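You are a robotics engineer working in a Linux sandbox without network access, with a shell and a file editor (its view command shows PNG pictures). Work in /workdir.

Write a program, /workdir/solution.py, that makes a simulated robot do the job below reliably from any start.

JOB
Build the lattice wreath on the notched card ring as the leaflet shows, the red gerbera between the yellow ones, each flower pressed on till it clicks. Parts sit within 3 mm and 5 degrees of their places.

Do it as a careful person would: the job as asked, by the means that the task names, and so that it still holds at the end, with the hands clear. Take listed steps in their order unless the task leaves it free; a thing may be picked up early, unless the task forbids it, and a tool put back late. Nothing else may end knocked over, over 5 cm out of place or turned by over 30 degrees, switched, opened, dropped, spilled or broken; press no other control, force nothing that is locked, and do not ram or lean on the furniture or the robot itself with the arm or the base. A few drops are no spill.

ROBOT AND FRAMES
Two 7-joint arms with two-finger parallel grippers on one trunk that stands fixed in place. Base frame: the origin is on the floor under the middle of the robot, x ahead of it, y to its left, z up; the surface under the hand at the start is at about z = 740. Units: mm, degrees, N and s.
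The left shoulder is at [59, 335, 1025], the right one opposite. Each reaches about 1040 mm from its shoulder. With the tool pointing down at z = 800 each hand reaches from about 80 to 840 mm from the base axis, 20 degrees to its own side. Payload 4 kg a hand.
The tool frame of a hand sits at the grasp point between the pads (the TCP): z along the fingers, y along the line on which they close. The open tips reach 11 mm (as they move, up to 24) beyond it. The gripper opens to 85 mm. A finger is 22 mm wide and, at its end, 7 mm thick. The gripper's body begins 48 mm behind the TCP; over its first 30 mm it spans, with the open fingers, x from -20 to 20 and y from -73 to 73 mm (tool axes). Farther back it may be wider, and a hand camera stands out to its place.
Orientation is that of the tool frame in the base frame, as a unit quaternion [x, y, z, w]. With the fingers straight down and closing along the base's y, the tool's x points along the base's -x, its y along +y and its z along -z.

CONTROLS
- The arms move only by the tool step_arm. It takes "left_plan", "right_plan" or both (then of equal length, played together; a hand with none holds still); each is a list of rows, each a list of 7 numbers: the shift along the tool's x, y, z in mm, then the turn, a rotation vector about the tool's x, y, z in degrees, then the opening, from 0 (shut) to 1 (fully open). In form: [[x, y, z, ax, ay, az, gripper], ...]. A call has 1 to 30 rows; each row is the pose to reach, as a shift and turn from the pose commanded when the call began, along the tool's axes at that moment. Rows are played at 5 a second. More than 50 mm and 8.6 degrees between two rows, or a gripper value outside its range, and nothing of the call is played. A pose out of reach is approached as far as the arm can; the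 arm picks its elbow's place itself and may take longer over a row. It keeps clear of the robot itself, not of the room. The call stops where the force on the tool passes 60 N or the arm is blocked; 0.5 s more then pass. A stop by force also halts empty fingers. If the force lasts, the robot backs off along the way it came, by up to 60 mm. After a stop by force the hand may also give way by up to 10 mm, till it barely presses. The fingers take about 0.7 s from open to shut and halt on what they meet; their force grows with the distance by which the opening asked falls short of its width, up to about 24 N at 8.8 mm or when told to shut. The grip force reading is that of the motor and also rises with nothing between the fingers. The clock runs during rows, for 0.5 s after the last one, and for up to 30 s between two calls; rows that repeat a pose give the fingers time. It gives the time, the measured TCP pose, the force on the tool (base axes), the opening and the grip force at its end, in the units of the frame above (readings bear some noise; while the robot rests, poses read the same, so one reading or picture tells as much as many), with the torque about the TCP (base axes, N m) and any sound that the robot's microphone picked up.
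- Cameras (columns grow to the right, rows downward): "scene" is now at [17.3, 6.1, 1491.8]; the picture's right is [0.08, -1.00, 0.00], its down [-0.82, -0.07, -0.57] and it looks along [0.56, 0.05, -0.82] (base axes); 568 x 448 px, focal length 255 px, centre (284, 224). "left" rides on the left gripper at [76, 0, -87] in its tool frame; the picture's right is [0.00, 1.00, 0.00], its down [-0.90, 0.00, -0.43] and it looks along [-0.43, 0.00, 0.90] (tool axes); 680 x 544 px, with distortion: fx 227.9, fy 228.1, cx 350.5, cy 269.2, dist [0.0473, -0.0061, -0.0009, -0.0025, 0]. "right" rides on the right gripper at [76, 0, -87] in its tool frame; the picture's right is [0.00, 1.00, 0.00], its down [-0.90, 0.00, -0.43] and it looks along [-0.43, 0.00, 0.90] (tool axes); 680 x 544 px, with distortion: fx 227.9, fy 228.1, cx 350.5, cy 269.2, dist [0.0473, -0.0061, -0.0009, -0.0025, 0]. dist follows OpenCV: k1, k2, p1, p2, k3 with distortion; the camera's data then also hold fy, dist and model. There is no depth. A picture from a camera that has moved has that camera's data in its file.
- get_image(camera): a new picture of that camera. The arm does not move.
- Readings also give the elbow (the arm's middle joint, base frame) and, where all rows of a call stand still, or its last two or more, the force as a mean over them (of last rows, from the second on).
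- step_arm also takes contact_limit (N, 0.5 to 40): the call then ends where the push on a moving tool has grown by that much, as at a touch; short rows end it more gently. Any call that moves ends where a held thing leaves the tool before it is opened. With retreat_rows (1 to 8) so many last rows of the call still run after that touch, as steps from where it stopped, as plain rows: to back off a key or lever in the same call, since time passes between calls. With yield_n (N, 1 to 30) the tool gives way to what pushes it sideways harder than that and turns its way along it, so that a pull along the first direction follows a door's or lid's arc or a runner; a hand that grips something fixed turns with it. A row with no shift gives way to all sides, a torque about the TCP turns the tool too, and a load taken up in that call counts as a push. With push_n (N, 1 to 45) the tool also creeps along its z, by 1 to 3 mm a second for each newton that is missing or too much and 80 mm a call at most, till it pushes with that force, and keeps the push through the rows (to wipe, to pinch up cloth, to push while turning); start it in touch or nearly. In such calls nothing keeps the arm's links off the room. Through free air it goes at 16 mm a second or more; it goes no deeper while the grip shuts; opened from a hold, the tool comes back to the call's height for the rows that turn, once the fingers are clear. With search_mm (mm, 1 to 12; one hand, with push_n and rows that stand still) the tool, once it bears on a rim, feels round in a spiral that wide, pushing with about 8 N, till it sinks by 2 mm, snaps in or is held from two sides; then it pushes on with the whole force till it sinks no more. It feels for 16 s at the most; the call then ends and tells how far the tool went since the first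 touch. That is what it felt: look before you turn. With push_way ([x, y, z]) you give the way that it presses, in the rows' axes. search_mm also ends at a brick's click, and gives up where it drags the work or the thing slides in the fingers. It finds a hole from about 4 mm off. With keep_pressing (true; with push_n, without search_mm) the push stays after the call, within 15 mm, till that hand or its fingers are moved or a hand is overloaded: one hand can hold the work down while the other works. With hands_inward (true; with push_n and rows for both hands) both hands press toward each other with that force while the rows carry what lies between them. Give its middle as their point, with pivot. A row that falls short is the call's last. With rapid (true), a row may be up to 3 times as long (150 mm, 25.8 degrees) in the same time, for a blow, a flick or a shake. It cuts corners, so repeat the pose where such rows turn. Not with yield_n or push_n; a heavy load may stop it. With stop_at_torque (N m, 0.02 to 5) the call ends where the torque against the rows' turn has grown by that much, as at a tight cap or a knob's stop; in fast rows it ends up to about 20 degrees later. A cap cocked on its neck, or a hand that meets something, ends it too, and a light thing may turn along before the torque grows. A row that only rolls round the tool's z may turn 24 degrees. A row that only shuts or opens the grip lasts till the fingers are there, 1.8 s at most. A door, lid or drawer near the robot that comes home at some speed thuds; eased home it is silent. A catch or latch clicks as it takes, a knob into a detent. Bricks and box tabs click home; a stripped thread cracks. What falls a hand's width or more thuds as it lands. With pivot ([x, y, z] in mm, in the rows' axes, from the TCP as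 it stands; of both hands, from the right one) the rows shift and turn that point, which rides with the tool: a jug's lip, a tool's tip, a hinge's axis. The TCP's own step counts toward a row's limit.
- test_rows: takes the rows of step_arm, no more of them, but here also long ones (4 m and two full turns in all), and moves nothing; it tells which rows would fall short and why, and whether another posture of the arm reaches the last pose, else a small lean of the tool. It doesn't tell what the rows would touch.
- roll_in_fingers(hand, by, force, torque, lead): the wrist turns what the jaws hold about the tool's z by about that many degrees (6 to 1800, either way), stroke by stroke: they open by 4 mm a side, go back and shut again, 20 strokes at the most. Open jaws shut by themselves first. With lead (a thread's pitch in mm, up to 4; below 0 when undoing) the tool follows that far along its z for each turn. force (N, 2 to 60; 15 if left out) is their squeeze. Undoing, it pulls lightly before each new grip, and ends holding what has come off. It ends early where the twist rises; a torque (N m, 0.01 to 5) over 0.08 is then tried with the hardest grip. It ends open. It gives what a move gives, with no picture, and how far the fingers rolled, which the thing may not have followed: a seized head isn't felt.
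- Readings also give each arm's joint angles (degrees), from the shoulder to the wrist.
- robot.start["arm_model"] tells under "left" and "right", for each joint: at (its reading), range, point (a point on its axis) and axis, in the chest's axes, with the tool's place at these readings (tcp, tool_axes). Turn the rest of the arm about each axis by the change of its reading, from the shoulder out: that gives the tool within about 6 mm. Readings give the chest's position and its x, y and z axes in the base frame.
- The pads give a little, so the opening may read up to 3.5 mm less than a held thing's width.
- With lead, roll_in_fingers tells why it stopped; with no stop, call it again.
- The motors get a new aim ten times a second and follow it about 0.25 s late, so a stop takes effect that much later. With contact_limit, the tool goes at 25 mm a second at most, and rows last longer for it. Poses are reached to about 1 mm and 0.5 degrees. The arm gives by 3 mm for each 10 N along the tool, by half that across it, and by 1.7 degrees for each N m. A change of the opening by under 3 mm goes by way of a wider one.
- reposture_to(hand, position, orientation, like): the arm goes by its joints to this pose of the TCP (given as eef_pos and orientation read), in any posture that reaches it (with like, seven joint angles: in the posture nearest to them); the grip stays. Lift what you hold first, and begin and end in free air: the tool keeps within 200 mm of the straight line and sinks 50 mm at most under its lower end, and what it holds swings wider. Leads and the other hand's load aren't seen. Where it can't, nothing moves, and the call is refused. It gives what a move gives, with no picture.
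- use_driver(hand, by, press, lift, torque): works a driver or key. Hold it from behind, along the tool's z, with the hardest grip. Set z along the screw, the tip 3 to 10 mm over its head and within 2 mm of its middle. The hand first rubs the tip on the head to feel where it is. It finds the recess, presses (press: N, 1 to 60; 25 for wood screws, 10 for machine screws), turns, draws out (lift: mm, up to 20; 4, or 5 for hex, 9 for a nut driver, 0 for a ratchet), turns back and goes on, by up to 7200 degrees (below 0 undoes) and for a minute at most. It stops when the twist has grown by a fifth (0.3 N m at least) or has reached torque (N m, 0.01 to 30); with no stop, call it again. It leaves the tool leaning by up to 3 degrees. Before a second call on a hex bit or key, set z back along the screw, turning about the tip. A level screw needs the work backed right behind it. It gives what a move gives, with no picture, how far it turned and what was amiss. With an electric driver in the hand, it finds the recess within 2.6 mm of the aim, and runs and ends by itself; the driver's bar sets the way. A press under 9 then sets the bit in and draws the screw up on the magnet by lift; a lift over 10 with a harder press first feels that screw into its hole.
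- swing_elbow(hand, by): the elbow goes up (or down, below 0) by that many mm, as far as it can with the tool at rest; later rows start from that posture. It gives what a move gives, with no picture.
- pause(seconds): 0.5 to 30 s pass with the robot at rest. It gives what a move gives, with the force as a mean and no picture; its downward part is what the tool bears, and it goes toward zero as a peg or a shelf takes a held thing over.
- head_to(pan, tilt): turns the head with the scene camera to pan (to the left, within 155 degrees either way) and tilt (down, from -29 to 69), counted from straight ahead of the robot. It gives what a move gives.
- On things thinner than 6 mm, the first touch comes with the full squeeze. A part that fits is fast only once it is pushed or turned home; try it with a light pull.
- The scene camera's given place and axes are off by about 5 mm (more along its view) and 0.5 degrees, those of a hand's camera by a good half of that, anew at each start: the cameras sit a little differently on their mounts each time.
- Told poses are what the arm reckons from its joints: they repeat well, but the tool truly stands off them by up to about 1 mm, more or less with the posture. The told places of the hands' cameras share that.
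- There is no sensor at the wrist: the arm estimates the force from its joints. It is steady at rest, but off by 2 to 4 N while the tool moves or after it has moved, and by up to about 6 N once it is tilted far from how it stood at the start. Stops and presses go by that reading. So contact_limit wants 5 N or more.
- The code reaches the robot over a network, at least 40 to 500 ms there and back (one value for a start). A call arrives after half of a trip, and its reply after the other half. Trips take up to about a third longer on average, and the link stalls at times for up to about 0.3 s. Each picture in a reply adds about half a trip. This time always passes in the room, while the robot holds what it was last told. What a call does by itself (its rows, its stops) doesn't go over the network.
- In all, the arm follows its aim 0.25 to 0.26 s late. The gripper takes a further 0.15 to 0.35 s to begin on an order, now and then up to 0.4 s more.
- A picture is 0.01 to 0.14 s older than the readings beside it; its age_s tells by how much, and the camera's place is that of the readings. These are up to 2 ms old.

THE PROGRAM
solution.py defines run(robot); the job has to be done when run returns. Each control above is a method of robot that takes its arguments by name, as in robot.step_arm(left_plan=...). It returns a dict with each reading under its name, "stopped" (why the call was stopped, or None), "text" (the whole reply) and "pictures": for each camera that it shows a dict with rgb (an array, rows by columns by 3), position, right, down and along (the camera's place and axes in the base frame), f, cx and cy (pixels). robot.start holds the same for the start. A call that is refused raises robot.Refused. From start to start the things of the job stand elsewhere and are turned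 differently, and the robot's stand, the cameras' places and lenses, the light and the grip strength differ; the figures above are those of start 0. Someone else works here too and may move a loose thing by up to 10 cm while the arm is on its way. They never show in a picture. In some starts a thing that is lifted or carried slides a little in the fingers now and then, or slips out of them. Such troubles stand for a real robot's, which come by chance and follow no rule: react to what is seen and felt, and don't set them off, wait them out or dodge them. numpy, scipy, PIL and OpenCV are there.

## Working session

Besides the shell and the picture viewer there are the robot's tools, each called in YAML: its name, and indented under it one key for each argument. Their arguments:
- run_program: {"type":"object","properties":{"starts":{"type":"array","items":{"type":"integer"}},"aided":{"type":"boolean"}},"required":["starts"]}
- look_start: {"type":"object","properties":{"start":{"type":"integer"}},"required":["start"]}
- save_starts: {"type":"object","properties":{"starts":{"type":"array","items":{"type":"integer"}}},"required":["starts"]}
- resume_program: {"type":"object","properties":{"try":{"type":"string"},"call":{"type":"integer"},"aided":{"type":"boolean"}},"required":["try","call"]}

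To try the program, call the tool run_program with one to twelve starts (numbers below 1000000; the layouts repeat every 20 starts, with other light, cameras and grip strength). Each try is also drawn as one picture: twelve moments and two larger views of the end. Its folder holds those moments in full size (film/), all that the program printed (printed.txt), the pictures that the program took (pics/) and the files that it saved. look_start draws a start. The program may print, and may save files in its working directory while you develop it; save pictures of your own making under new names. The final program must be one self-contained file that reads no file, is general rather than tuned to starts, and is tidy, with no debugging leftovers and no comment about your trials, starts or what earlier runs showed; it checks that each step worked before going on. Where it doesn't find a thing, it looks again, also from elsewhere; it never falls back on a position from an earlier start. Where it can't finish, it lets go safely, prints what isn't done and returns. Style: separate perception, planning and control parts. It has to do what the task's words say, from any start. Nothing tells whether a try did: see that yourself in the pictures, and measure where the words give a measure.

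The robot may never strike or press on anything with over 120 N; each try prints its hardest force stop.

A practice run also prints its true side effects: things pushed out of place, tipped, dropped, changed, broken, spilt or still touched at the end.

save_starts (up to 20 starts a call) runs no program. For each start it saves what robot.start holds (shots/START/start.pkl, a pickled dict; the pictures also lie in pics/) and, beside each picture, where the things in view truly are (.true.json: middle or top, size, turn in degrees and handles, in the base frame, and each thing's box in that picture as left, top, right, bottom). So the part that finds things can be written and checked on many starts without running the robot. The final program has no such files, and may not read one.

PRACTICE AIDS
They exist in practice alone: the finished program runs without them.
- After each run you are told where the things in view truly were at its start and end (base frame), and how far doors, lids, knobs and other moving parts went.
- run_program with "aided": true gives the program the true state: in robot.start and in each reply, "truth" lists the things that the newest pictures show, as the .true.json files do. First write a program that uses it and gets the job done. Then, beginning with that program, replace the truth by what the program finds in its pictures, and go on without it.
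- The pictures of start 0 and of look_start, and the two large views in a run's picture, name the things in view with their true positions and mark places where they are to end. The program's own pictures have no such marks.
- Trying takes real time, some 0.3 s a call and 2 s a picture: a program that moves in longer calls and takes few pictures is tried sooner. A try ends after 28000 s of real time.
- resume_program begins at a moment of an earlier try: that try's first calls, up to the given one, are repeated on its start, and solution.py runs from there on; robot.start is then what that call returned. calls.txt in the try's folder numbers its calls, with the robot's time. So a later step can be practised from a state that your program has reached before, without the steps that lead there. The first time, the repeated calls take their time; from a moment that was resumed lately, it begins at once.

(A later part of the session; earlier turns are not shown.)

```bash
cd /workdir && cat src/f_control.py; cat src/a_model.py
```

```text
# ======================================================================================
# Control: one arm with its gripper and camera
# ======================================================================================

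class Setback(Exception):
    """A step didn't work; it is worth another look and another try."""


class Dropped(Setback):
    def __init__(self, place):
        super().__init__("it slipped out of the fingers")
        self.place = place


class RingLost(Setback):
    """The ring isn't where it was."""


class Unfinished(Exception):
    """The job can't go on."""


class Arm:
    READING_NOISE = np.diag([0.45] * 3 + [0.25] * 3) ** 2
    TOUCH_FORCE = 7.0

    def __init__(self, robot, hand):
        self.robot, self.hand, self.reply = robot, hand, robot.start
        self.mount, self.height_error = np.zeros(6), 0.0
        self.opening = FULL_OPENING
        self.held = None            # the part in the fingers, its frame in the tool's axes
        self.grasp = None
        self.heard = ""
        self.fell_short = False
        self._restart_aim()

    @property
    def measured(self):
        place = np.array(self.reply[f"{self.hand}_eef_pos"]) - UP * self.height_error
        return Frame(place, Rotation.from_quat(self.reply[f"{self.hand}_orientation"]).as_matrix())

    @property
    def width(self):
        return float(np.clip(self.reply[f"{self.hand}_gripper_width"], 0, FULL_OPENING))

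    @property
    def joints(self):
        return self.reply[f"{self.hand}_joint angles"]

    @property
    def yaw(self):
        return yaw_and_lean(self.aim)[0]

    @property
    def twist_excess(self):
        """By how much the last joint is turned farther than the tool's pose suggests."""
        return 180 - self.joints[6] - twist(self.hand, self.aim)

    @property
    def clicked(self):
        return "snap" in self.heard or "click" in self.heard

    def _restart_aim(self):
        self.aim, self._doubt = self.measured, self.READING_NOISE.copy()

    def _advance_aim(self, pose, settled):
        """Rows count from the commanded pose, which isn't told: a filter keeps track of it."""
        carry = np.eye(6)
        carry[:3, 3:] = np.cross(np.eye(3), np.radians(pose.origin - self.aim.origin)).T
        self._doubt = carry @ self._doubt @ carry.T + 0.01 * self.READING_NOISE
        self.aim = pose
        if not settled:
            return
        error = np.r_[self.measured.origin - pose.origin,
                      turn_vector(self.measured.axes @ pose.axes.T)]
        if np.abs(error).max() < 2.5:
            gain = self._doubt @ np.linalg.inv(self._doubt + self.READING_NOISE)
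            self.aim = pose.moved(*np.split(gain @ error, 2))
            self._doubt = self._doubt - gain @ self._doubt
        else:
            self._restart_aim()

    def _play(self, poses, free=True, **options):
        """Plays poses as rows. Gives why the arm stopped early, or None."""
        while poses:
            turns = [np.linalg.norm(turn_vector(self.aim.axes.T @ p.axes)) for p in poses[:30]]
            count = next((k for k, angle in enumerate(turns) if angle > 165), len(turns))
            batch, poses = poses[:count], poses[count:]
            steps = [self.aim.inverse() @ pose for pose in batch]
            rows = [[*map(float, step.origin), *map(float, turn_vector(step.axes)),
                     self.opening / FULL_OPENING] for step in steps]
            self.reply = self.robot.step_arm(**{f"{self.hand}_plan": rows}, **options)
            self.heard += str(self.reply.get("heard") or "")
            if self.reply["stopped"] or "out of reach" in self.reply["text"]:
                self._restart_aim()
                return self.reply["stopped"] or "out of reach"
            self._advance_aim(batch[-1], free and not poses)
        return None

    def _path(self, waypoints, step):
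        def numbers(pose):
            return np.r_[pose.origin, unwound_yaw(self.hand, pose), yaw_and_lean(pose)[1]]

        poses, a = [], numbers(self.aim)
        a[3] += 360 * SIDE[self.hand] * round(self.twist_excess / 360)
        for b in map(numbers, waypoints):
            if abs(b[3] - a[3]) > 350:
                b[3] = a[3] + wrap(b[3] - a[3])
            count = max(1, np.linalg.norm(b[:3] - a[:3]) / step,
                        (abs(b[3] - a[3]) + np.linalg.norm(b[4:] - a[4:])) / 7.8)
            poses += [tool_pose(v[:3], v[3], v[4:])
                      for v in np.linspace(a, b, int(np.ceil(count)) + 1)[1:]]
            a = b
        return poses

    def move(self, *waypoints, step=45.0):
        """Straight moves through free air."""
        poses = self._path(waypoints, step)
        stopped = self._play(poses + poses[-1:])
        if stopped == "out of reach":
            self.raise_elbow()
            poses = self._path(waypoints[-2:], step)
            stopped = self._play(poses + poses[-1:])
        self.fell_short = self.fell_short or stopped == "out of reach"
        self.check_hold()
        if stopped:
            raise Setback(stopped)

    def raise_elbow(self):
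        """With the elbow at its highest, the wrist has its whole range."""
        self.reply = self.robot.swing_elbow(hand=self.hand, by=150)
        self._doubt = self._doubt + self.READING_NOISE
        self._advance_aim(self.aim, True)

    def restore_posture(self):
        """Goes to rest in the usual posture, if the arm has fallen short of a pose or has its
        shoulder or wrist turned over."""
        swivel, _, upper_roll, _, lower_roll, wrist_bend, _ = self.joints
        if not (self.fell_short or max(abs(swivel), abs(upper_roll)) > 120
                or abs(lower_roll) > 150 or wrist_bend < 0):
            return
        rest = rest_pose(self.hand)
        self._play(self._path([self.raised(self.aim, SURVEY_HEIGHT), rest], 35.0))
        self.raise_elbow()
        self.reply = self.robot.reposture_to(
            hand=self.hand, position=(rest.origin + UP * self.height_error).tolist(),
            orientation=Rotation.from_matrix(rest.axes).as_quat().tolist(),
            like=rest_posture(self.hand))
        self.fell_short = False
        self._restart_aim()
        self.check_hold()

    def raised(self, pose, height):
        lifted = pose.moved(UP * max(0, TABLE + height - pose.origin[2]))
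        return within_reach(self.hand, lifted, lifted.origin)

    def travel(self, pose, opening=None, height=TRAVEL_HEIGHT):
        """Up, across and down to a pose; an empty hand takes this opening on the way."""
        if opening is not None:
            self.opening = opening
        low = [end for end in (self.aim, pose) if end.origin[2] < TABLE + height - 3]
        self.move(*(self.raised(end, height) for end in low), pose,
                  step=35.0 if self.held else 45.0)
        if not self.held and abs(wrap(self.twist_excess)) > 25:
            self.raise_elbow()

    def feel(self, pose, force=TOUCH_FORCE):
        """Goes slowly to a pose, or till it meets something. Gives how far short it ended."""
        self._play(self._path([pose], 4.5), free=False, contact_limit=force)
        self.check_hold()
        return float(self.measured.origin[2] - pose.origin[2])

    def set_fingers(self, opening):
        self.opening = opening
        self._play([self.aim], free=False)

    def look(self):
        picture = self.robot.get_image(camera=self.hand)["pictures"][self.hand]
        return View(picture, self.mount, self.height_error, self.width)

    def touch_table(self, place):
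        """Feels for the table with shut fingers, and counts heights from there."""
        contact = tool_pose(at_height(place, tip_reach(0)), self.yaw)
        self.travel(contact.moved(UP * 25), opening=0.0)
        self.feel(contact.moved(-UP * 25))
        if not self.reply["stopped"]:
            raise Setback("the table isn't where it should be")
        error = self.measured.origin[2] - contact.origin[2]
        self.height_error += error
        self.aim = self.aim.moved(-UP * error)

    def grip(self, part, grasp):
        """Comes down on a part, grips it and checks that it is between the fingers."""
        hold = grasp.hold
        self.opening, self.heard = hold.opening, ""
        self.move(self.raised(grasp.pose, grasp.pose.origin[2] - TABLE + 70),
                  grasp.pose.moved(UP * 32), step=35.0)
        growth = tip_reach(hold.width) - tip_reach(hold.opening)    # of the fingers as they close
        if self.feel(grasp.pose) > max(3.5, hold.spare - grasp.raised - growth):
            raise Setback("something is in the way of the fingers")
        if self.reply["stopped"] and growth > 1.5:
            self.move(self.aim.moved(UP * (growth + 1)))
        self.set_fingers(0.0)
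        width = self.width
        if abs(width - hold.width) > hold.play or width < 2:
            self.set_fingers(hold.opening)
            raise Setback(f"the fingers closed to {width:.0f} mm, not {hold.width:.0f}")
        self.held, self.grasp = Part(part.kind, held_frame(self.measured, part)), grasp

    def nudge_between(self, pose, width):
        """Comes down open and narrows the fingers to this width, to centre a thing."""
        self.travel(pose.moved(UP * 25), FULL_OPENING)
        self.feel(pose)
        self.set_fingers(width)
        self.set_fingers(width + 14)
        self.move(drawn_clear(self.aim), step=18.0)

    def draw_out(self):
        """Draws the held fern along its leaf, in case its collar is caught under a stick."""
        self.move(self.aim.moved((self.aim @ self.held.frame).axes[:, 0] * 14), step=5.0)

    def lift(self):
        self.move(self.aim.moved(UP * 25), step=12.0)

    def carrying_to(self, frame):
        """The tool's pose that has the held part at this frame."""
        return frame @ self.held.frame.inverse()

    def easiest_seat(self, seats):
        """The index of the seat that is easiest to take the held part to."""
        return easiest(self.hand, map(self.carrying_to, seats), self.aim)

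    def check_hold(self):
        if self.held and self.width < 0.5 * self.grasp.hold.width and not self.clicked:
            self.held, self.opening = None, self.grasp.hold.opening
            raise Dropped(self.aim.origin)

    def put_down(self, pose, opening=None):
        self.travel(pose.moved(UP * 30))
        self.feel(pose.moved(UP * 0.5))
        self.release(opening)

    def put_back(self):
        """Takes what the hand holds, if anything, to where it was picked up."""
        if self.held:
            self.put_down(self.grasp.pose)

    def release(self, opening=None):
        self.held = None
        self.set_fingers(opening or self.grasp.hold.opening)
        self.move(drawn_clear(self.aim), step=18.0)


"""Builds the lattice wreath: two layers of sticks, the plait, four ferns, five flowers.

The file has five parts: the model of the kit and the robot, perception, planning,
control, and the job that ties them together. Units are mm, degrees and newtons.
"""
from dataclasses import dataclass, replace
from functools import cached_property
from itertools import chain, product

import cv2
import numpy as np
from scipy import ndimage
from scipy.optimize import least_squares, minimize
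from scipy.spatial.transform import Rotation

# ======================================================================================
# Model: the kit, the robot and a little geometry
# ======================================================================================

TABLE = 740.0                       # each arm's heights are shifted so that this holds

RING_OUTER, RING_INNER, RING_HEIGHT = 144.0, 116.0, 20.0
NOTCH_PITCH, NOTCH_WIDTH, NOTCH_PLAY = 38.0, 8.3, 1.5
STICK_LENGTH = {"short": 226.0, "long": 264.0}
STICK_RADIUS = 3.5
LAYER_HEIGHT = (8.5, 15.5)          # of the sticks' axes, in the deep and shallow notches

PEG_CIRCLE, PEG_HEIGHT = 130.0, 53.0
PEG_ANGLES = (-8.5, -45.0, -81.5, 116.5, 153.5)
PLAIT_WIDTH, PLAIT_HEIGHT, EYELET_HEIGHT = 33.0, 14.0, 15.0
COLLAR_RADIUS, HOLE_RADIUS, COLLAR_HEIGHT = 8.0, 3.4, 9.0
LEAF_STATIONS = (8, 15, 25, 35, 45, 55, 65, 75, 85, 95, 101)    # from the collar's middle
LEAF_HALF_WIDTHS = (1.5, 7, 13, 16, 17, 16.5, 14, 10, 6, 2, 0)
LEAF_WIDTH, LEAF_HEIGHT = 36.0, 3.0
LEAF_MIDDLE = np.array([46.0, 0.0, 2.0])
FLOWER_RADIUS = {"yellow": 27.5, "red": 27.5, "white": 22.0}
HUB_RADIUS, HUB_HEIGHT, PETAL_HEIGHT, FLOWER_HEIGHT = 9.0, 11.0, 19.2, 24.0
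FLOWER_SEAT = 43.0
LEAFLET_WIDTH, LEAFLET_HEIGHT, LEAFLET_LEAN = 420.0, 250.0, 35.0

# What the leaflet shows, by peg: the fern's turn from the outward direction, the flower.
FERN_TURNS = {0: 100.3, 2: -100.3, 3: -100.3, 4: 100.3}
FLOWER_COLOURS = {0: "yellow", 1: "red", 2: "yellow", 3: "white", 4: "white"}

SIDE = {"left": 1.0, "right": -1.0}
SHOULDER = np.array([59.0, 335.0, 1025.0])
UPPER_ARM, FOREARM = 421.0, 314.5
ARM_FOLDED = 285.0                  # how near to the shoulder the wrist gets
ARM_SPAN = 722.0                    # and how far from it
WRIST_TO_TCP, FULL_OPENING = 310.0, 85.0
TOOL_DOWN = np.diag([-1.0, 1.0, -1.0])
CAMERA_PLACE = np.array([76.2, 0.0, -86.8])
CAMERA_AXES = np.array([[0, 1, 0], [-0.90278, 0, -0.4301], [-0.4301, 0, 0.90278]]).T
UP = np.array([0.0, 0.0, 1.0])


def unit(vector):
    return vector / (np.linalg.norm(vector, axis=-1, keepdims=True) + 1e-12)


def heading(angle):
    """The level unit vector(s) at this angle from the x axis."""
    angle = np.radians(angle)
    return np.stack([np.cos(angle), np.sin(angle), np.zeros_like(angle)], axis=-1)


def angle_of(vector):
    return float(np.degrees(np.arctan2(vector[1], vector[0])))


def wrap(angle, period=360.0):
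    return (angle + period / 2) % period - period / 2


def turn(vector):
    return Rotation.from_rotvec(np.array(vector, float), degrees=True).as_matrix()


def turn_vector(matrix):
    return Rotation.from_matrix(matrix).as_rotvec(degrees=True)


def swing(a, b):
    """The shortest turn, as a vector, that takes the direction a to b."""
    axis = np.cross(a, b)
    return unit(axis) * np.degrees(np.arctan2(np.linalg.norm(axis), a @ b))


def at_height(point, height):
    """The point above or below this one that lies so high over the table."""
    return np.array([point[0], point[1], TABLE + height])


def level_distance(a, b):
    return np.linalg.norm((np.asarray(a) - b)[..., :2], axis=-1)


def segment_distance(points, a, b):
    """Distance of points from the segment a-b, seen from above."""
    span, offset = (b - a)[:2], (points - a)[..., :2]
    share = np.clip(offset @ span / (span @ span + 1e-9), 0, 1)
    return np.linalg.norm(offset - share[..., None] * span, axis=-1)


def tip_reach(opening):
    """How far the finger tips stand beyond the TCP at this opening."""
    return np.sqrt(57.15 ** 2 - (opening / 2 - 5.5) ** 2) - 32.9


@dataclass
class Frame:
    """A rigid placement: its origin and its axes, as columns."""
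    origin: np.ndarray
    axes: np.ndarray

    @staticmethod
    def level(origin, yaw):
        return Frame(np.array(origin, float), turn(UP * yaw))

    def __call__(self, points):
        return np.asarray(points, float) @ self.axes.T + self.origin

    def __matmul__(self, other):
        return Frame(self(other.origin), self.axes @ other.axes)

    def inverse(self):
        return Frame(-self.origin @ self.axes, self.axes.T)

    def moved(self, shift, rotation=(0, 0, 0)):
        """Shifted, and turned about its own origin, along the outer axes."""
        return Frame(self.origin + shift, turn(rotation) @ self.axes)

    def turned_about(self, pivot, rotation):
        return Frame(pivot + turn(rotation) @ (self.origin - pivot), turn(rotation) @ self.axes)

    @property
    def yaw(self):
        return angle_of(self.axes[:, 0])

    @property
    def tilt(self):
        return float(np.degrees(np.arccos(np.clip(self.axes[2, 2], -1, 1))))


@dataclass(eq=False)
class Part:
    """A piece of the kit and where it is.

    A stick's frame is at its middle, x along it. A fern's is under its collar, x towards
    the leaf's tip. A flower's is under its hub, and the plait's under its middle.
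    """
    kind: str                       # short, long, stick (either), fern, plait, or a colour
    frame: Frame
    length: float = 0.0             # of a stick, as far as it was seen
    doubtful: bool = False          # it may be something else, or not lie quite like this

    @property
    def place(self):
        return self.frame.origin

    @property
    def family(self):
        return family_of(self.kind)

    @property
    def ends(self):
        if self.kind == "fern":
            return self.frame([[0, 0, 0], [LEAF_STATIONS[-1], 0, 0]])
        return self.frame([[-self.length / 2, 0, 0], [self.length / 2, 0, 0]])

    @property
    def middle(self):
        return self.ends.mean(axis=0)

    @property
    def outline(self):
        """Points on the edges of a stick, fern or flower."""
        circle = heading(np.arange(0, 360, 15.0))
        if self.family == "stick":
            return np.linspace(*self.ends, 60) + UP * STICK_RADIUS
        if self.family == "flower":
            rim = circle * FLOWER_RADIUS[self.kind]
            points = [circle * HUB_RADIUS, rim + UP * HUB_HEIGHT, rim + UP * FLOWER_HEIGHT]
        else:
            collar = circle * COLLAR_RADIUS
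            edge = np.c_[LEAF_STATIONS, LEAF_HALF_WIDTHS, np.full(len(LEAF_STATIONS), LEAF_HEIGHT)]
            points = [collar, collar + UP * COLLAR_HEIGHT, edge, edge * [1, -1, 1]]
        return self.frame(np.vstack(points))

    def is_at(self, other):
        """Whether the two are sightings of the same thing."""
        if self.family != other.family:
            return False
        if self.family != "stick":
            return level_distance(self.middle, other.middle) < 28
        apart = min(segment_distance(self.place, *other.ends),
                    segment_distance(other.place, *self.ends))
        return apart < 12 and abs(wrap(self.frame.yaw - other.frame.yaw, 180)) < 8


def family_of(kind):
    return "stick" if kind in STICK_LENGTH else "flower" if kind in FLOWER_RADIUS else kind


@dataclass(frozen=True)
class Slot:
    """A pair of notches. Layer 0 runs along the ring's y, layer 1 along its x."""
    layer: int
    index: int

    @property
    def kind(self):
        return "short" if abs(self.index) == 2 else "long"

    @property
    def frame(self):
        yaw = 90.0 * (1 - self.layer)
        across = heading(yaw + 90) * NOTCH_PITCH * self.index
        return Frame.level(across + UP * LAYER_HEIGHT[self.layer], yaw)

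    @property
    def free_span(self):
        """Half of the length over which the stick is clear of the ring."""
        return float(np.sqrt(RING_INNER ** 2 - (NOTCH_PITCH * self.index) ** 2))


SLOTS = [Slot(layer, index) for layer in (0, 1) for index in (0, -1, 1, -2, 2)]
PEGS = heading(np.array(PEG_ANGLES)) * PEG_CIRCLE


def fern_seat(peg):
    return Frame.level(PEGS[peg] + UP * (RING_HEIGHT + PLAIT_HEIGHT),
                       PEG_ANGLES[peg] + FERN_TURNS[peg])


def flower_seat(peg):
    """Turned so that the hand's camera is over the lattice."""
    return Frame.level(PEGS[peg] + UP * FLOWER_SEAT, PEG_ANGLES[peg] + 180)


def stick_between(a, b, whole):
    along = unit(b - a)
    across = unit(np.cross(UP, along))
    length = float(np.linalg.norm(b - a))
    kind = next((name for name, full in STICK_LENGTH.items()
                 if abs(full - length) < 13 and (whole or name == "long")), "stick")
    axes = np.column_stack([along, across, np.cross(along, across)])
    return Part(kind, Frame((a + b) / 2, axes), length)
```

run_program:
  starts: [72,73,74,75,76,77,78,79,80,81,82,83]

```text
start 72: the program ran to its end; ended at 763 s after 398 calls; force stops 0; side effects: none; picture: runs/027_start72/film.png
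truly, at the start (base frame, mm): notched card ring middle [537.0, 44.0, 766.0], turned -89.0 degrees; long lattice stick middle [517.0, -143.0, 757.0], turned -1.0 degrees; long lattice stick middle [516.0, -170.0, 757.0], turned -1.0 degrees; long lattice stick middle [516.0, -197.0, 757.0], turned -1.0 degrees; short lattice stick middle [513.0, -305.0, 757.0], turned -1.0 degrees; short lattice stick middle [513.0, -332.0, 757.0], turned -1.0 degrees; long lattice stick middle [515.0, -224.0, 757.0], turned -1.0 degrees; long lattice stick middle [514.0, -251.0, 757.0], turned -1.0 degrees; long lattice stick middle [514.0, -278.0, 757.0], turned -1.0 degrees; short lattice stick middle [777.0, -225.0, 743.0], turned 49.0 degrees; short lattice stick middle [536.0, -471.0, 746.0], turned -77.0 degrees; bronze plait middle [553.0, 389.0, 747.0], turned -94.0 degrees; fern sprig middle [745.0, 171.0, 744.0], turned 91.0 degrees; fern sprig middle [728.0, 21.0, 744.0], turned -82.0 degrees; fern sprig middle [769.0, -195.0, 744.0], turned 32.0 degrees; fern sprig middle [717.0, -366.0, 744.0], turned 163.0 degrees
truly, at the end (base frame, mm): notched card ring middle [534.0, 44.0, 766.0], turned -86.0 degrees; long lattice stick middle [534.0, 44.0, 748.0], turned -86.0 degrees; long lattice stick middle [571.0, 47.0, 748.0], turned -86.0 degrees; long lattice stick middle [496.0, 43.0, 748.0], turned 94.0 degrees; short lattice stick middle [609.0, 49.0, 748.0], turned -86.0 degrees; short lattice stick middle [458.0, 40.0, 748.0], turned 94.0 degrees; long lattice stick middle [534.0, 44.0, 755.0], turned 4.0 degrees; long lattice stick middle [536.0, 6.0, 755.0], turned 4.0 degrees; long lattice stick middle [531.0, 82.0, 755.0], turned 4.0 degrees; short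 lattice stick middle [528.0, 120.0, 755.0], turned 4.0 degrees; short lattice stick middle [538.0, -32.0, 755.0], turned -176.0 degrees; bronze plait middle [534.0, 45.0, 767.0], turned -86.0 degrees; fern sprig middle [658.0, 80.0, 778.0], turned 96.0 degrees; fern sprig middle [404.0, 49.0, 778.0], turned -102.0 degrees; fern sprig middle [512.0, 173.0, 778.0], turned 20.0 degrees; fern sprig middle [515.0, -85.0, 778.0], turned -178.0 degrees
The wreath is built.

start 73: the program ran to its end; ended at 725 s after 409 calls; force stops 0; side effects: none; picture: runs/027_start73/film.png
truly, at the start (base frame, mm): notched card ring middle [485.0, 142.0, 766.0], turned -90.0 degrees; long lattice stick middle [487.0, -49.0, 757.0], turned -1.0 degrees; long lattice stick middle [486.0, -76.0, 757.0], turned -1.0 degrees; long lattice stick middle [486.0, -103.0, 757.0], turned -1.0 degrees; short lattice stick middle [679.0, -377.0, 743.0], turned 112.0 degrees; short lattice stick middle [752.0, -274.0, 743.0], turned 74.0 degrees; long lattice stick middle [485.0, -130.0, 757.0], turned -1.0 degrees; long lattice stick middle [485.0, -157.0, 757.0], turned -1.0 degrees; long lattice stick middle [484.0, -184.0, 757.0], turned -1.0 degrees; short lattice stick middle [473.0, -403.0, 743.0], turned 161.0 degrees; short lattice stick middle [482.0, -292.0, 757.0], turned -1.0 degrees; bronze plait middle [486.0, 488.0, 747.0], turned -90.0 degrees; fern sprig middle [721.0, 414.0, 744.0], turned 44.0 degrees; fern sprig middle [700.0, 81.0, 744.0], turned 93.0 degrees; fern sprig middle [702.0, -59.0, 744.0], turned 118.0 degrees; fern sprig middle [666.0, -273.0, 744.0], turned 108.0 degrees
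truly, at the end (base frame, mm): notched card ring middle [485.0, 147.0, 766.0], turned -88.0 degrees; long lattice stick middle [487.0, 109.0, 755.0], turned 2.0 degrees; long lattice stick middle [484.0, 184.0, 755.0], turned -178.0 degrees; long lattice stick middle [485.0, 146.0, 748.0], turned -88.0 degrees; short lattice stick middle [488.0, 71.0, 755.0], turned 2.0 degrees; short lattice stick middle [482.0, 223.0, 755.0], turned -178.0 degrees; long lattice stick middle [523.0, 148.0, 748.0], turned -88.0 degrees; long lattice stick middle [447.0, 146.0, 748.0], turned 92.0 degrees; long lattice stick middle [485.0, 147.0, 755.0], turned -178.0 degrees; short lattice stick middle [409.0, 144.0, 748.0], turned -88.0 degrees; short lattice stick middle [562.0, 150.0, 748.0], turned -88.0 degrees; bronze plait middle [486.0, 147.0, 767.0], turned -88.0 degrees; fern sprig middle [611.0, 179.0, 778.0], turned 94.0 degrees; fern sprig middle [467.0, 276.0, 778.0], turned 19.0 degrees; fern sprig middle [463.0, 19.0, 778.0], turned -180.0 degrees; fern sprig middle [355.0, 154.0, 778.0], turned -104.0 degrees
The wreath is built.

start 74: the program ran to its end; ended at 687 s after 424 calls; force stops 0; side effects: none; picture: runs/027_start74/film.png
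truly, at the start (base frame, mm): notched card ring middle [382.0, 146.0, 766.0], turned -89.0 degrees; long lattice stick middle [376.0, -38.0, 757.0], turned 4.0 degrees; long lattice stick middle [378.0, -65.0, 757.0], turned 4.0 degrees; long lattice stick middle [380.0, -92.0, 757.0], turned 4.0 degrees; short lattice stick middle [387.0, -199.0, 757.0], turned 4.0 degrees; short lattice stick middle [636.0, -139.0, 743.0], turned 106.0 degrees; long lattice stick middle [381.0, -119.0, 757.0], turned 4.0 degrees; long lattice stick middle [383.0, -146.0, 757.0], turned 4.0 degrees; long lattice stick middle [385.0, -172.0, 757.0], turned 4.0 degrees; short lattice stick middle [390.0, -253.0, 757.0], turned 4.0 degrees; short lattice stick middle [344.0, -377.0, 743.0], turned -161.0 degrees; bronze plait middle [401.0, 482.0, 747.0], turned -89.0 degrees; fern sprig middle [667.0, 302.0, 744.0], turned 87.0 degrees; fern sprig middle [601.0, 86.0, 744.0], turned -72.0 degrees; fern sprig middle [638.0, -59.0, 749.0], turned -16.0 degrees; fern sprig middle [557.0, -290.0, 744.0], turned -86.0 degrees
truly, at the end (base frame, mm): notched card ring middle [372.0, 143.0, 766.0], turned -88.0 degrees; long lattice stick middle [373.0, 105.0, 755.0], turned 3.0 degrees; long lattice stick middle [371.0, 181.0, 755.0], turned 2.0 degrees; long lattice stick middle [372.0, 143.0, 748.0], turned 92.0 degrees; short lattice stick middle [448.0, 145.0, 748.0], turned 93.0 degrees; short lattice stick middle [375.0, 67.0, 755.0], turned -178.0 degrees; long lattice stick middle [410.0, 144.0, 748.0], turned 92.0 degrees; long lattice stick middle [334.0, 141.0, 748.0], turned 92.0 degrees; long lattice stick middle [372.0, 143.0, 755.0], turned 2.0 degrees; short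 lattice stick middle [296.0, 139.0, 748.0], turned 92.0 degrees; short lattice stick middle [368.0, 218.0, 755.0], turned 2.0 degrees; bronze plait middle [372.0, 143.0, 767.0], turned -88.0 degrees; fern sprig middle [350.0, 15.0, 778.0], turned -180.0 degrees; fern sprig middle [497.0, 175.0, 778.0], turned 95.0 degrees; fern sprig middle [354.0, 271.0, 778.0], turned 18.0 degrees; fern sprig middle [243.0, 151.0, 778.0], turned -103.0 degrees
Trouble with a short stick: the fingers closed to 0 mm, not 7
The wreath is built.

start 75: the program ran to its end; ended at 777 s after 399 calls; force stops 0; side effects: none; picture: runs/027_start75/film.png
truly, at the start (base frame, mm): notched card ring middle [497.0, 50.0, 766.0], turned -90.0 degrees; long lattice stick middle [464.0, -156.0, 757.0], turned 0.0 degrees; long lattice stick middle [464.0, -183.0, 757.0], turned 0.0 degrees; long lattice stick middle [464.0, -210.0, 757.0], turned 0.0 degrees; short lattice stick middle [680.0, -222.0, 743.0], turned -104.0 degrees; short lattice stick middle [464.0, -345.0, 757.0], turned 0.0 degrees; long lattice stick middle [464.0, -237.0, 757.0], turned 0.0 degrees; long lattice stick middle [464.0, -264.0, 757.0], turned 0.0 degrees; long lattice stick middle [464.0, -291.0, 757.0], turned 0.0 degrees; short lattice stick middle [464.0, -372.0, 757.0], turned 0.0 degrees; short lattice stick middle [619.0, -462.0, 743.0], turned 11.0 degrees; bronze plait middle [507.0, 393.0, 747.0], turned -97.0 degrees; fern sprig middle [711.0, 149.0, 744.0], turned -60.0 degrees; fern sprig middle [714.0, -93.0, 747.0], turned 118.0 degrees; fern sprig middle [734.0, -233.0, 744.0], turned 8.0 degrees; fern sprig middle [722.0, -364.0, 744.0], turned -94.0 degrees
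truly, at the end (base frame, mm): notched card ring middle [491.0, 52.0, 766.0], turned -88.0 degrees; long lattice stick middle [491.0, 52.0, 748.0], turned 92.0 degrees; long lattice stick middle [529.0, 53.0, 748.0], turned -88.0 degrees; long lattice stick middle [453.0, 51.0, 748.0], turned 92.0 degrees; short lattice stick middle [567.0, 55.0, 748.0], turned -88.0 degrees; short lattice stick middle [415.0, 50.0, 748.0], turned 92.0 degrees; long lattice stick middle [490.0, 52.0, 755.0], turned 2.0 degrees; long lattice stick middle [492.0, 14.0, 755.0], turned 2.0 degrees; long lattice stick middle [489.0, 90.0, 755.0], turned 2.0 degrees; short lattice stick middle [493.0, -24.0, 755.0], turned 2.0 degrees; short lattice stick middle [488.0, 128.0, 755.0], turned 2.0 degrees; bronze plait middle [491.0, 52.0, 767.0], turned -88.0 degrees; fern sprig middle [361.0, 60.0, 778.0], turned -104.0 degrees; fern sprig middle [616.0, 83.0, 778.0], turned 95.0 degrees; fern sprig middle [472.0, 181.0, 778.0], turned 18.0 degrees; fern sprig middle [468.0, -75.0, 778.0], turned -180.0 degrees
The wreath is built.

start 76: the program ran to its end; ended at 802 s after 410 calls; force stops 0; side effects: none; picture: runs/027_start76/film.png
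truly, at the start (base frame, mm): notched card ring middle [447.0, 50.0, 766.0], turned -90.0 degrees; long lattice stick middle [421.0, -134.0, 757.0], turned -2.0 degrees; long lattice stick middle [420.0, -161.0, 757.0], turned -2.0 degrees; long lattice stick middle [419.0, -188.0, 757.0], turned -2.0 degrees; short lattice stick middle [416.0, -296.0, 757.0], turned -2.0 degrees; short lattice stick middle [657.0, -299.0, 743.0], turned 90.0 degrees; long lattice stick middle [419.0, -215.0, 757.0], turned -2.0 degrees; long lattice stick middle [418.0, -242.0, 757.0], turned -2.0 degrees; long lattice stick middle [417.0, -269.0, 757.0], turned -2.0 degrees; short lattice stick middle [487.0, -485.0, 743.0], turned 8.0 degrees; short lattice stick middle [414.0, -377.0, 757.0], turned -2.0 degrees; bronze plait middle [447.0, 375.0, 747.0], turned -90.0 degrees; fern sprig middle [658.0, 173.0, 744.0], turned -118.0 degrees; fern sprig middle [666.0, 6.0, 744.0], turned -49.0 degrees; fern sprig middle [596.0, -187.0, 744.0], turned -83.0 degrees; fern sprig middle [728.0, -228.0, 744.0], turned -166.0 degrees
truly, at the end (base frame, mm): notched card ring middle [449.0, 54.0, 766.0], turned -89.0 degrees; long lattice stick middle [449.0, 54.0, 748.0], turned 91.0 degrees; long lattice stick middle [487.0, 54.0, 748.0], turned 91.0 degrees; long lattice stick middle [412.0, 54.0, 748.0], turned 91.0 degrees; short lattice stick middle [373.0, 53.0, 748.0], turned 90.0 degrees; short lattice stick middle [525.0, 55.0, 748.0], turned 91.0 degrees; long lattice stick middle [449.0, 54.0, 755.0], turned 1.0 degrees; long lattice stick middle [450.0, 16.0, 755.0], turned 1.0 degrees; long lattice stick middle [449.0, 92.0, 755.0], turned 1.0 degrees; short lattice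 stick middle [450.0, -22.0, 755.0], turned 1.0 degrees; short lattice stick middle [448.0, 131.0, 755.0], turned 1.0 degrees; bronze plait middle [450.0, 54.0, 767.0], turned -90.0 degrees; fern sprig middle [577.0, 83.0, 778.0], turned 92.0 degrees; fern sprig middle [423.0, -73.0, 778.0], turned 179.0 degrees; fern sprig middle [435.0, 183.0, 778.0], turned 16.0 degrees; fern sprig middle [320.0, 67.0, 778.0], turned -105.0 degrees
Trouble with a short stick: the fingers closed to 0 mm, not 7
The wreath is built.

start 77: the program ran to its end; ended at 615 s after 412 calls; force stops 0; side effects: none; picture: runs/027_start77/film.png
truly, at the start (base frame, mm): notched card ring middle [497.0, 50.0, 766.0], turned -90.0 degrees; long lattice stick middle [488.0, -144.0, 757.0], turned 0.0 degrees; long lattice stick middle [488.0, -170.0, 757.0], turned 0.0 degrees; long lattice stick middle [488.0, -197.0, 757.0], turned 0.0 degrees; short lattice stick middle [569.0, -492.0, 743.0], turned -17.0 degrees; short lattice stick middle [488.0, -332.0, 757.0], turned 0.0 degrees; long lattice stick middle [488.0, -224.0, 757.0], turned 0.0 degrees; long lattice stick middle [488.0, -251.0, 757.0], turned 0.0 degrees; long lattice stick middle [488.0, -278.0, 757.0], turned 0.0 degrees; short lattice stick middle [737.0, -357.0, 746.0], turned -76.0 degrees; short lattice stick middle [488.0, -386.0, 757.0], turned 0.0 degrees; bronze plait middle [497.0, 375.0, 747.0], turned -90.0 degrees; fern sprig middle [730.0, 143.0, 744.0], turned -104.0 degrees; fern sprig middle [731.0, -99.0, 744.0], turned -44.0 degrees; fern sprig middle [732.0, -261.0, 744.0], turned -90.0 degrees; fern sprig middle [651.0, -274.0, 744.0], turned -83.0 degrees
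truly, at the end (base frame, mm): notched card ring middle [502.0, 49.0, 766.0], turned -89.0 degrees; long lattice stick middle [502.0, 49.0, 748.0], turned 91.0 degrees; long lattice stick middle [540.0, 50.0, 748.0], turned -89.0 degrees; long lattice stick middle [464.0, 49.0, 748.0], turned 91.0 degrees; short lattice stick middle [501.0, 125.0, 755.0], turned 1.0 degrees; short lattice stick middle [578.0, 51.0, 748.0], turned -89.0 degrees; long lattice stick middle [502.0, 49.0, 755.0], turned 1.0 degrees; long lattice stick middle [503.0, 11.0, 755.0], turned 1.0 degrees; long lattice stick middle [501.0, 87.0, 755.0], turned 1.0 degrees; short lattice stick middle [504.0, -27.0, 755.0], turned -179.0 degrees; short lattice stick middle [425.0, 48.0, 748.0], turned 91.0 degrees; bronze plait middle [502.0, 49.0, 767.0], turned -89.0 degrees; fern sprig middle [372.0, 59.0, 778.0], turned -105.0 degrees; fern sprig middle [486.0, 178.0, 778.0], turned 18.0 degrees; fern sprig middle [478.0, -78.0, 778.0], turned 180.0 degrees; fern sprig middle [629.0, 80.0, 778.0], turned 91.0 degrees
The wreath is built.

start 78: the program ran to its end; ended at 592 s after 391 calls; force stops 0; side effects: none; picture: runs/027_start78/film.png
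truly, at the start (base frame, mm): notched card ring middle [497.0, 0.0, 766.0], turned -90.0 degrees; long lattice stick middle [474.0, -184.0, 757.0], turned -3.0 degrees; long lattice stick middle [473.0, -211.0, 757.0], turned -3.0 degrees; long lattice stick middle [471.0, -238.0, 757.0], turned -3.0 degrees; short lattice stick middle [466.0, -346.0, 757.0], turned -3.0 degrees; short lattice stick middle [772.0, -336.0, 747.0], turned 26.0 degrees; long lattice stick middle [470.0, -265.0, 757.0], turned -3.0 degrees; long lattice stick middle [469.0, -292.0, 757.0], turned -3.0 degrees; long lattice stick middle [467.0, -319.0, 757.0], turned -3.0 degrees; short lattice stick middle [487.0, -520.0, 743.0], turned 174.0 degrees; short lattice stick middle [462.0, -427.0, 757.0], turned -3.0 degrees; bronze plait middle [480.0, 351.0, 747.0], turned -92.0 degrees; fern sprig middle [705.0, 169.0, 744.0], turned -82.0 degrees; fern sprig middle [717.0, -20.0, 744.0], turned -66.0 degrees; fern sprig middle [716.0, -192.0, 744.0], turned -177.0 degrees; fern sprig middle [774.0, -326.0, 744.0], turned 80.0 degrees
truly, at the end (base frame, mm): notched card ring middle [497.0, -7.0, 766.0], turned -90.0 degrees; long lattice stick middle [497.0, -7.0, 748.0], turned 90.0 degrees; long lattice stick middle [535.0, -7.0, 748.0], turned 90.0 degrees; long lattice stick middle [459.0, -7.0, 748.0], turned 90.0 degrees; short lattice stick middle [573.0, -6.0, 748.0], turned 90.0 degrees; short lattice stick middle [496.0, 69.0, 755.0], turned -180.0 degrees; long lattice stick middle [497.0, -7.0, 755.0], turned 0.0 degrees; long lattice stick middle [497.0, -45.0, 755.0], turned 0.0 degrees; long lattice stick middle [497.0, 31.0, 755.0], turned 0.0 degrees; short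 lattice stick middle [497.0, -83.0, 755.0], turned -180.0 degrees; short lattice stick middle [421.0, -7.0, 748.0], turned 90.0 degrees; bronze plait middle [497.0, -7.0, 767.0], turned -90.0 degrees; fern sprig middle [368.0, 6.0, 778.0], turned -106.0 degrees; fern sprig middle [483.0, 122.0, 778.0], turned 16.0 degrees; fern sprig middle [471.0, -135.0, 778.0], turned 179.0 degrees; fern sprig middle [623.0, 21.0, 778.0], turned 93.0 degrees
The wreath is built.

start 79: the program ran to its end; ended at 693 s after 413 calls; force stops 0; side effects: none; picture: runs/027_start79/film.png
truly, at the start (base frame, mm): notched card ring middle [447.0, -50.0, 766.0], turned -90.0 degrees; long lattice stick middle [424.0, -233.0, 757.0], turned -4.0 degrees; long lattice stick middle [422.0, -260.0, 757.0], turned -4.0 degrees; long lattice stick middle [420.0, -287.0, 757.0], turned -4.0 degrees; short lattice stick middle [393.0, -598.0, 743.0], turned 11.0 degrees; short lattice stick middle [708.0, -404.0, 747.0], turned -49.0 degrees; long lattice stick middle [418.0, -314.0, 757.0], turned -4.0 degrees; long lattice stick middle [417.0, -341.0, 757.0], turned -4.0 degrees; long lattice stick middle [415.0, -368.0, 757.0], turned -4.0 degrees; short lattice stick middle [409.0, -449.0, 757.0], turned -4.0 degrees; short lattice stick middle [407.0, -476.0, 757.0], turned -4.0 degrees; bronze plait middle [434.0, 281.0, 747.0], turned -88.0 degrees; fern sprig middle [649.0, 283.0, 744.0], turned 57.0 degrees; fern sprig middle [674.0, -127.0, 744.0], turned -128.0 degrees; fern sprig middle [589.0, -268.0, 744.0], turned -69.0 degrees; fern sprig middle [727.0, -373.0, 744.0], turned 33.0 degrees
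truly, at the end (base frame, mm): notched card ring middle [514.0, -36.0, 766.0], turned -89.0 degrees; long lattice stick middle [514.0, -36.0, 748.0], turned 91.0 degrees; long lattice stick middle [552.0, -36.0, 748.0], turned 91.0 degrees; long lattice stick middle [476.0, -37.0, 748.0], turned 91.0 degrees; short lattice stick middle [513.0, 40.0, 755.0], turned 1.0 degrees; short lattice stick middle [590.0, -35.0, 748.0], turned -89.0 degrees; long lattice stick middle [514.0, -36.0, 755.0], turned 1.0 degrees; long lattice stick middle [514.0, -74.0, 755.0], turned 1.0 degrees; long lattice stick middle [513.0, 2.0, 755.0], turned 1.0 degrees; short lattice stick middle [515.0, -112.0, 755.0], turned 1.0 degrees; short lattice stick middle [438.0, -37.0, 748.0], turned 91.0 degrees; bronze plait middle [514.0, -36.0, 767.0], turned -89.0 degrees; fern sprig middle [384.0, -25.0, 778.0], turned -105.0 degrees; fern sprig middle [640.0, -7.0, 778.0], turned 93.0 degrees; fern sprig middle [499.0, 93.0, 778.0], turned 17.0 degrees; fern sprig middle [488.0, -164.0, 778.0], turned 179.0 degrees
The wreath is built.

start 80: the program ran to its end; ended at 743 s after 465 calls; force stops 0; side effects: none; picture: runs/027_start80/film.png
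truly, at the start (base frame, mm): notched card ring middle [397.0, 50.0, 766.0], turned -90.0 degrees; long lattice stick middle [365.0, -127.0, 757.0], turned 1.0 degrees; long lattice stick middle [366.0, -154.0, 757.0], turned 1.0 degrees; long lattice stick middle [367.0, -181.0, 757.0], turned 1.0 degrees; short lattice stick middle [369.0, -289.0, 757.0], turned 1.0 degrees; short lattice stick middle [635.0, -183.0, 743.0], turned 111.0 degrees; long lattice stick middle [367.0, -208.0, 757.0], turned 1.0 degrees; long lattice stick middle [368.0, -235.0, 757.0], turned 1.0 degrees; long lattice stick middle [368.0, -262.0, 757.0], turned 1.0 degrees; short lattice stick middle [370.0, -343.0, 757.0], turned 1.0 degrees; short lattice stick middle [441.0, -473.0, 743.0], turned 166.0 degrees; bronze plait middle [405.0, 377.0, 747.0], turned -89.0 degrees; fern sprig middle [601.0, 145.0, 744.0], turned 90.0 degrees; fern sprig middle [669.0, -1.0, 744.0], turned -87.0 degrees; fern sprig middle [597.0, -142.0, 749.0], turned -169.0 degrees; fern sprig middle [637.0, -280.0, 744.0], turned 153.0 degrees
truly, at the end (base frame, mm): notched card ring middle [399.0, 50.0, 766.0], turned -88.0 degrees; long lattice stick middle [399.0, 51.0, 748.0], turned 92.0 degrees; long lattice stick middle [437.0, 52.0, 748.0], turned 92.0 degrees; long lattice stick middle [361.0, 49.0, 748.0], turned 92.0 degrees; short lattice stick middle [323.0, 48.0, 748.0], turned 92.0 degrees; short lattice stick middle [475.0, 52.0, 748.0], turned 92.0 degrees; long lattice stick middle [400.0, 50.0, 755.0], turned -178.0 degrees; long lattice stick middle [400.0, 12.0, 755.0], turned -178.0 degrees; long lattice stick middle [398.0, 88.0, 755.0], turned -178.0 degrees; short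 lattice stick middle [397.0, 126.0, 755.0], turned 2.0 degrees; short lattice stick middle [402.0, -26.0, 755.0], turned -178.0 degrees; bronze plait middle [400.0, 50.0, 767.0], turned -88.0 degrees; fern sprig middle [525.0, 82.0, 778.0], turned 94.0 degrees; fern sprig middle [269.0, 59.0, 778.0], turned -105.0 degrees; fern sprig middle [376.0, -77.0, 778.0], turned 180.0 degrees; fern sprig middle [382.0, 178.0, 778.0], turned 18.0 degrees
Trouble with a short stick: it isn't where it was seen
Trouble with a fern: it slipped out of the fingers
Trouble with a fern: it slipped out of the fingers
The wreath is built.

start 81: the program ran to its end; ended at 589 s after 398 calls; force stops 0; side effects: none; picture: runs/027_start81/film.png
truly, at the start (base frame, mm): notched card ring middle [447.0, -18.0, 766.0], turned -90.0 degrees; long lattice stick middle [429.0, -227.0, 757.0], turned -5.0 degrees; long lattice stick middle [426.0, -254.0, 757.0], turned -5.0 degrees; long lattice stick middle [424.0, -281.0, 757.0], turned -5.0 degrees; short lattice stick middle [414.0, -388.0, 757.0], turned -5.0 degrees; short lattice stick middle [411.0, -415.0, 757.0], turned -5.0 degrees; long lattice stick middle [421.0, -308.0, 757.0], turned -5.0 degrees; long lattice stick middle [419.0, -335.0, 757.0], turned -5.0 degrees; long lattice stick middle [416.0, -362.0, 757.0], turned -5.0 degrees; short lattice stick middle [702.0, -292.0, 743.0], turned -155.0 degrees; short lattice stick middle [624.0, -502.0, 743.0], turned 178.0 degrees; bronze plait middle [428.0, 344.0, 747.0], turned -88.0 degrees; fern sprig middle [651.0, 113.0, 744.0], turned -106.0 degrees; fern sprig middle [651.0, -38.0, 744.0], turned -71.0 degrees; fern sprig middle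 [720.0, -314.0, 744.0], turned 26.0 degrees; fern sprig middle [630.0, -435.0, 744.0], turned -14.0 degrees
truly, at the end (base frame, mm): notched card ring middle [443.0, -16.0, 766.0], turned -88.0 degrees; long lattice stick middle [443.0, -16.0, 748.0], turned 92.0 degrees; long lattice stick middle [481.0, -15.0, 748.0], turned 92.0 degrees; long lattice stick middle [406.0, -17.0, 748.0], turned 92.0 degrees; short lattice stick middle [368.0, -19.0, 748.0], turned 92.0 degrees; short lattice stick middle [445.0, -92.0, 755.0], turned 2.0 degrees; long lattice stick middle [443.0, -16.0, 755.0], turned 2.0 degrees; long lattice stick middle [444.0, -54.0, 755.0], turned 2.0 degrees; long lattice stick middle [442.0, 22.0, 755.0], turned 2.0 degrees; short lattice stick middle [519.0, -14.0, 748.0], turned -88.0 degrees; short lattice stick middle [441.0, 60.0, 755.0], turned -178.0 degrees; bronze plait middle [444.0, -17.0, 767.0], turned -88.0 degrees; fern sprig middle [314.0, -7.0, 778.0], turned -105.0 degrees; fern sprig middle [420.0, -144.0, 778.0], turned 180.0 degrees; fern sprig middle [569.0, 15.0, 778.0], turned 94.0 degrees; fern sprig middle [426.0, 112.0, 778.0], turned 18.0 degrees
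The wreath is built.

start 82: the program ran to its end; ended at 810 s after 406 calls; force stops 0; side effects: none; picture: runs/027_start82/film.png
truly, at the start (base frame, mm): notched card ring middle [497.0, 100.0, 766.0], turned -90.0 degrees; long lattice stick middle [479.0, -86.0, 757.0], turned 0.0 degrees; long lattice stick middle [479.0, -113.0, 757.0], turned 0.0 degrees; long lattice stick middle [478.0, -140.0, 757.0], turned 0.0 degrees; short lattice stick middle [478.0, -248.0, 757.0], turned 0.0 degrees; short lattice stick middle [478.0, -275.0, 757.0], turned 0.0 degrees; long lattice stick middle [478.0, -167.0, 757.0], turned 0.0 degrees; long lattice stick middle [478.0, -194.0, 757.0], turned 0.0 degrees; long lattice stick middle [478.0, -221.0, 757.0], turned 0.0 degrees; short lattice stick middle [442.0, -412.0, 743.0], turned -7.0 degrees; short lattice stick middle [815.0, -236.0, 747.0], turned -163.0 degrees; bronze plait middle [484.0, 438.0, 747.0], turned -89.0 degrees; fern sprig middle [689.0, 219.0, 744.0], turned 100.0 degrees; fern sprig middle [718.0, 26.0, 744.0], turned 110.0 degrees; fern sprig middle [701.0, -113.0, 744.0], turned -160.0 degrees; fern sprig middle [753.0, -256.0, 744.0], turned 175.0 degrees
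truly, at the end (base frame, mm): notched card ring middle [506.0, 101.0, 766.0], turned -90.0 degrees; long lattice stick middle [506.0, 101.0, 748.0], turned -90.0 degrees; long lattice stick middle [544.0, 100.0, 748.0], turned -90.0 degrees; long lattice stick middle [468.0, 102.0, 748.0], turned 90.0 degrees; short lattice stick middle [582.0, 100.0, 748.0], turned -90.0 degrees; short lattice stick middle [430.0, 102.0, 748.0], turned 90.0 degrees; long lattice stick middle [507.0, 101.0, 755.0], turned 0.0 degrees; long lattice stick middle [508.0, 63.0, 755.0], turned 0.0 degrees; long lattice stick middle [506.0, 139.0, 755.0], turned -180.0 degrees; short lattice stick middle [508.0, 26.0, 755.0], turned 0.0 degrees; short lattice stick middle [507.0, 177.0, 755.0], turned -180.0 degrees; bronze plait middle [507.0, 102.0, 767.0], turned -90.0 degrees; fern sprig middle [634.0, 129.0, 778.0], turned 92.0 degrees; fern sprig middle [493.0, 230.0, 778.0], turned 16.0 degrees; fern sprig middle [378.0, 114.0, 778.0], turned -106.0 degrees; fern sprig middle [480.0, -27.0, 778.0], turned 179.0 degrees
Trouble with a fern: the fingers closed to 0 mm, not 16
The wreath is built.

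start 83: the program ran to its end; ended at 616 s after 408 calls; force stops 0; side effects: none; picture: runs/027_start83/film.png
truly, at the start (base frame, mm): notched card ring middle [486.0, -2.0, 766.0], turned -89.0 degrees; long lattice stick middle [466.0, -184.0, 757.0], turned 1.0 degrees; long lattice stick middle [467.0, -211.0, 757.0], turned 1.0 degrees; long lattice stick middle [467.0, -238.0, 757.0], turned 1.0 degrees; short lattice stick middle [470.0, -346.0, 757.0], turned 1.0 degrees; short lattice stick middle [529.0, -511.0, 743.0], turned 9.0 degrees; long lattice stick middle [468.0, -265.0, 757.0], turned 1.0 degrees; long lattice stick middle [468.0, -292.0, 757.0], turned 1.0 degrees; long lattice stick middle [469.0, -319.0, 757.0], turned 1.0 degrees; short lattice stick middle [706.0, -378.0, 743.0], turned -90.0 degrees; short lattice stick middle [471.0, -427.0, 757.0], turned 1.0 degrees; bronze plait middle [487.0, 344.0, 747.0], turned -87.0 degrees; fern sprig middle [704.0, 137.0, 744.0], turned -86.0 degrees; fern sprig middle [700.0, -19.0, 744.0], turned -94.0 degrees; fern sprig middle [708.0, -159.0, 744.0], turned -120.0 degrees; fern sprig middle [741.0, -339.0, 748.0], turned 32.0 degrees
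truly, at the end (base frame, mm): notched card ring middle [482.0, -4.0, 766.0], turned -88.0 degrees; long lattice stick middle [482.0, -4.0, 748.0], turned 92.0 degrees; long lattice stick middle [520.0, -3.0, 748.0], turned 92.0 degrees; long lattice stick middle [444.0, -5.0, 748.0], turned 92.0 degrees; short lattice stick middle [558.0, -2.0, 748.0], turned 92.0 degrees; short lattice stick middle [483.0, -80.0, 755.0], turned 2.0 degrees; long lattice stick middle [482.0, -4.0, 755.0], turned 2.0 degrees; long lattice stick middle [483.0, -42.0, 755.0], turned 2.0 degrees; long lattice stick middle [480.0, 34.0, 755.0], turned 2.0 degrees; short lattice stick middle [480.0, 72.0, 755.0], turned -178.0 degrees; short lattice stick middle [406.0, -6.0, 748.0], turned 92.0 degrees; bronze plait middle [482.0, -4.0, 767.0], turned -88.0 degrees; fern sprig middle [352.0, 5.0, 778.0], turned -105.0 degrees; fern sprig middle [458.0, -132.0, 778.0], turned 180.0 degrees; fern sprig middle [465.0, 125.0, 778.0], turned 18.0 degrees; fern sprig middle [607.0, 27.0, 778.0], turned 94.0 degrees
The wreath is built.
```

```bash
cd /workdir; cp solution.py tmp/solution_027.py; ls runs/027_start72 runs/027_start72/film; ls runs/027_start72/pics | tail -12; tail -8 runs/027_start72/calls.txt | cut -c1-250
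```

```text
runs/027_start72:
calls.txt
film
film.png
pics
printed.txt
solution.py

runs/027_start72/film:
00_0s.png
01_33s.png
02_60s.png
03_99s.png
04_142s.png
05_178s.png
06_251s.png
07_312s.png
08_431s.png
09_593s.png
10_658s.png
11_763s.png
428_right.json
428_right.png
431_right.json
431_right.png
439_left.json
439_left.png
442_right.json
442_right.png
445_left.json
445_left.png
447_left.json
447_left.png
391 750.4 s step_arm
392 750.8 s get_image
393 754.0 s step_arm
394 756.7 s step_arm
395 757.1 s get_image
396 759.3 s step_arm
397 759.7 s get_image
398 763.3 s step_arm
```

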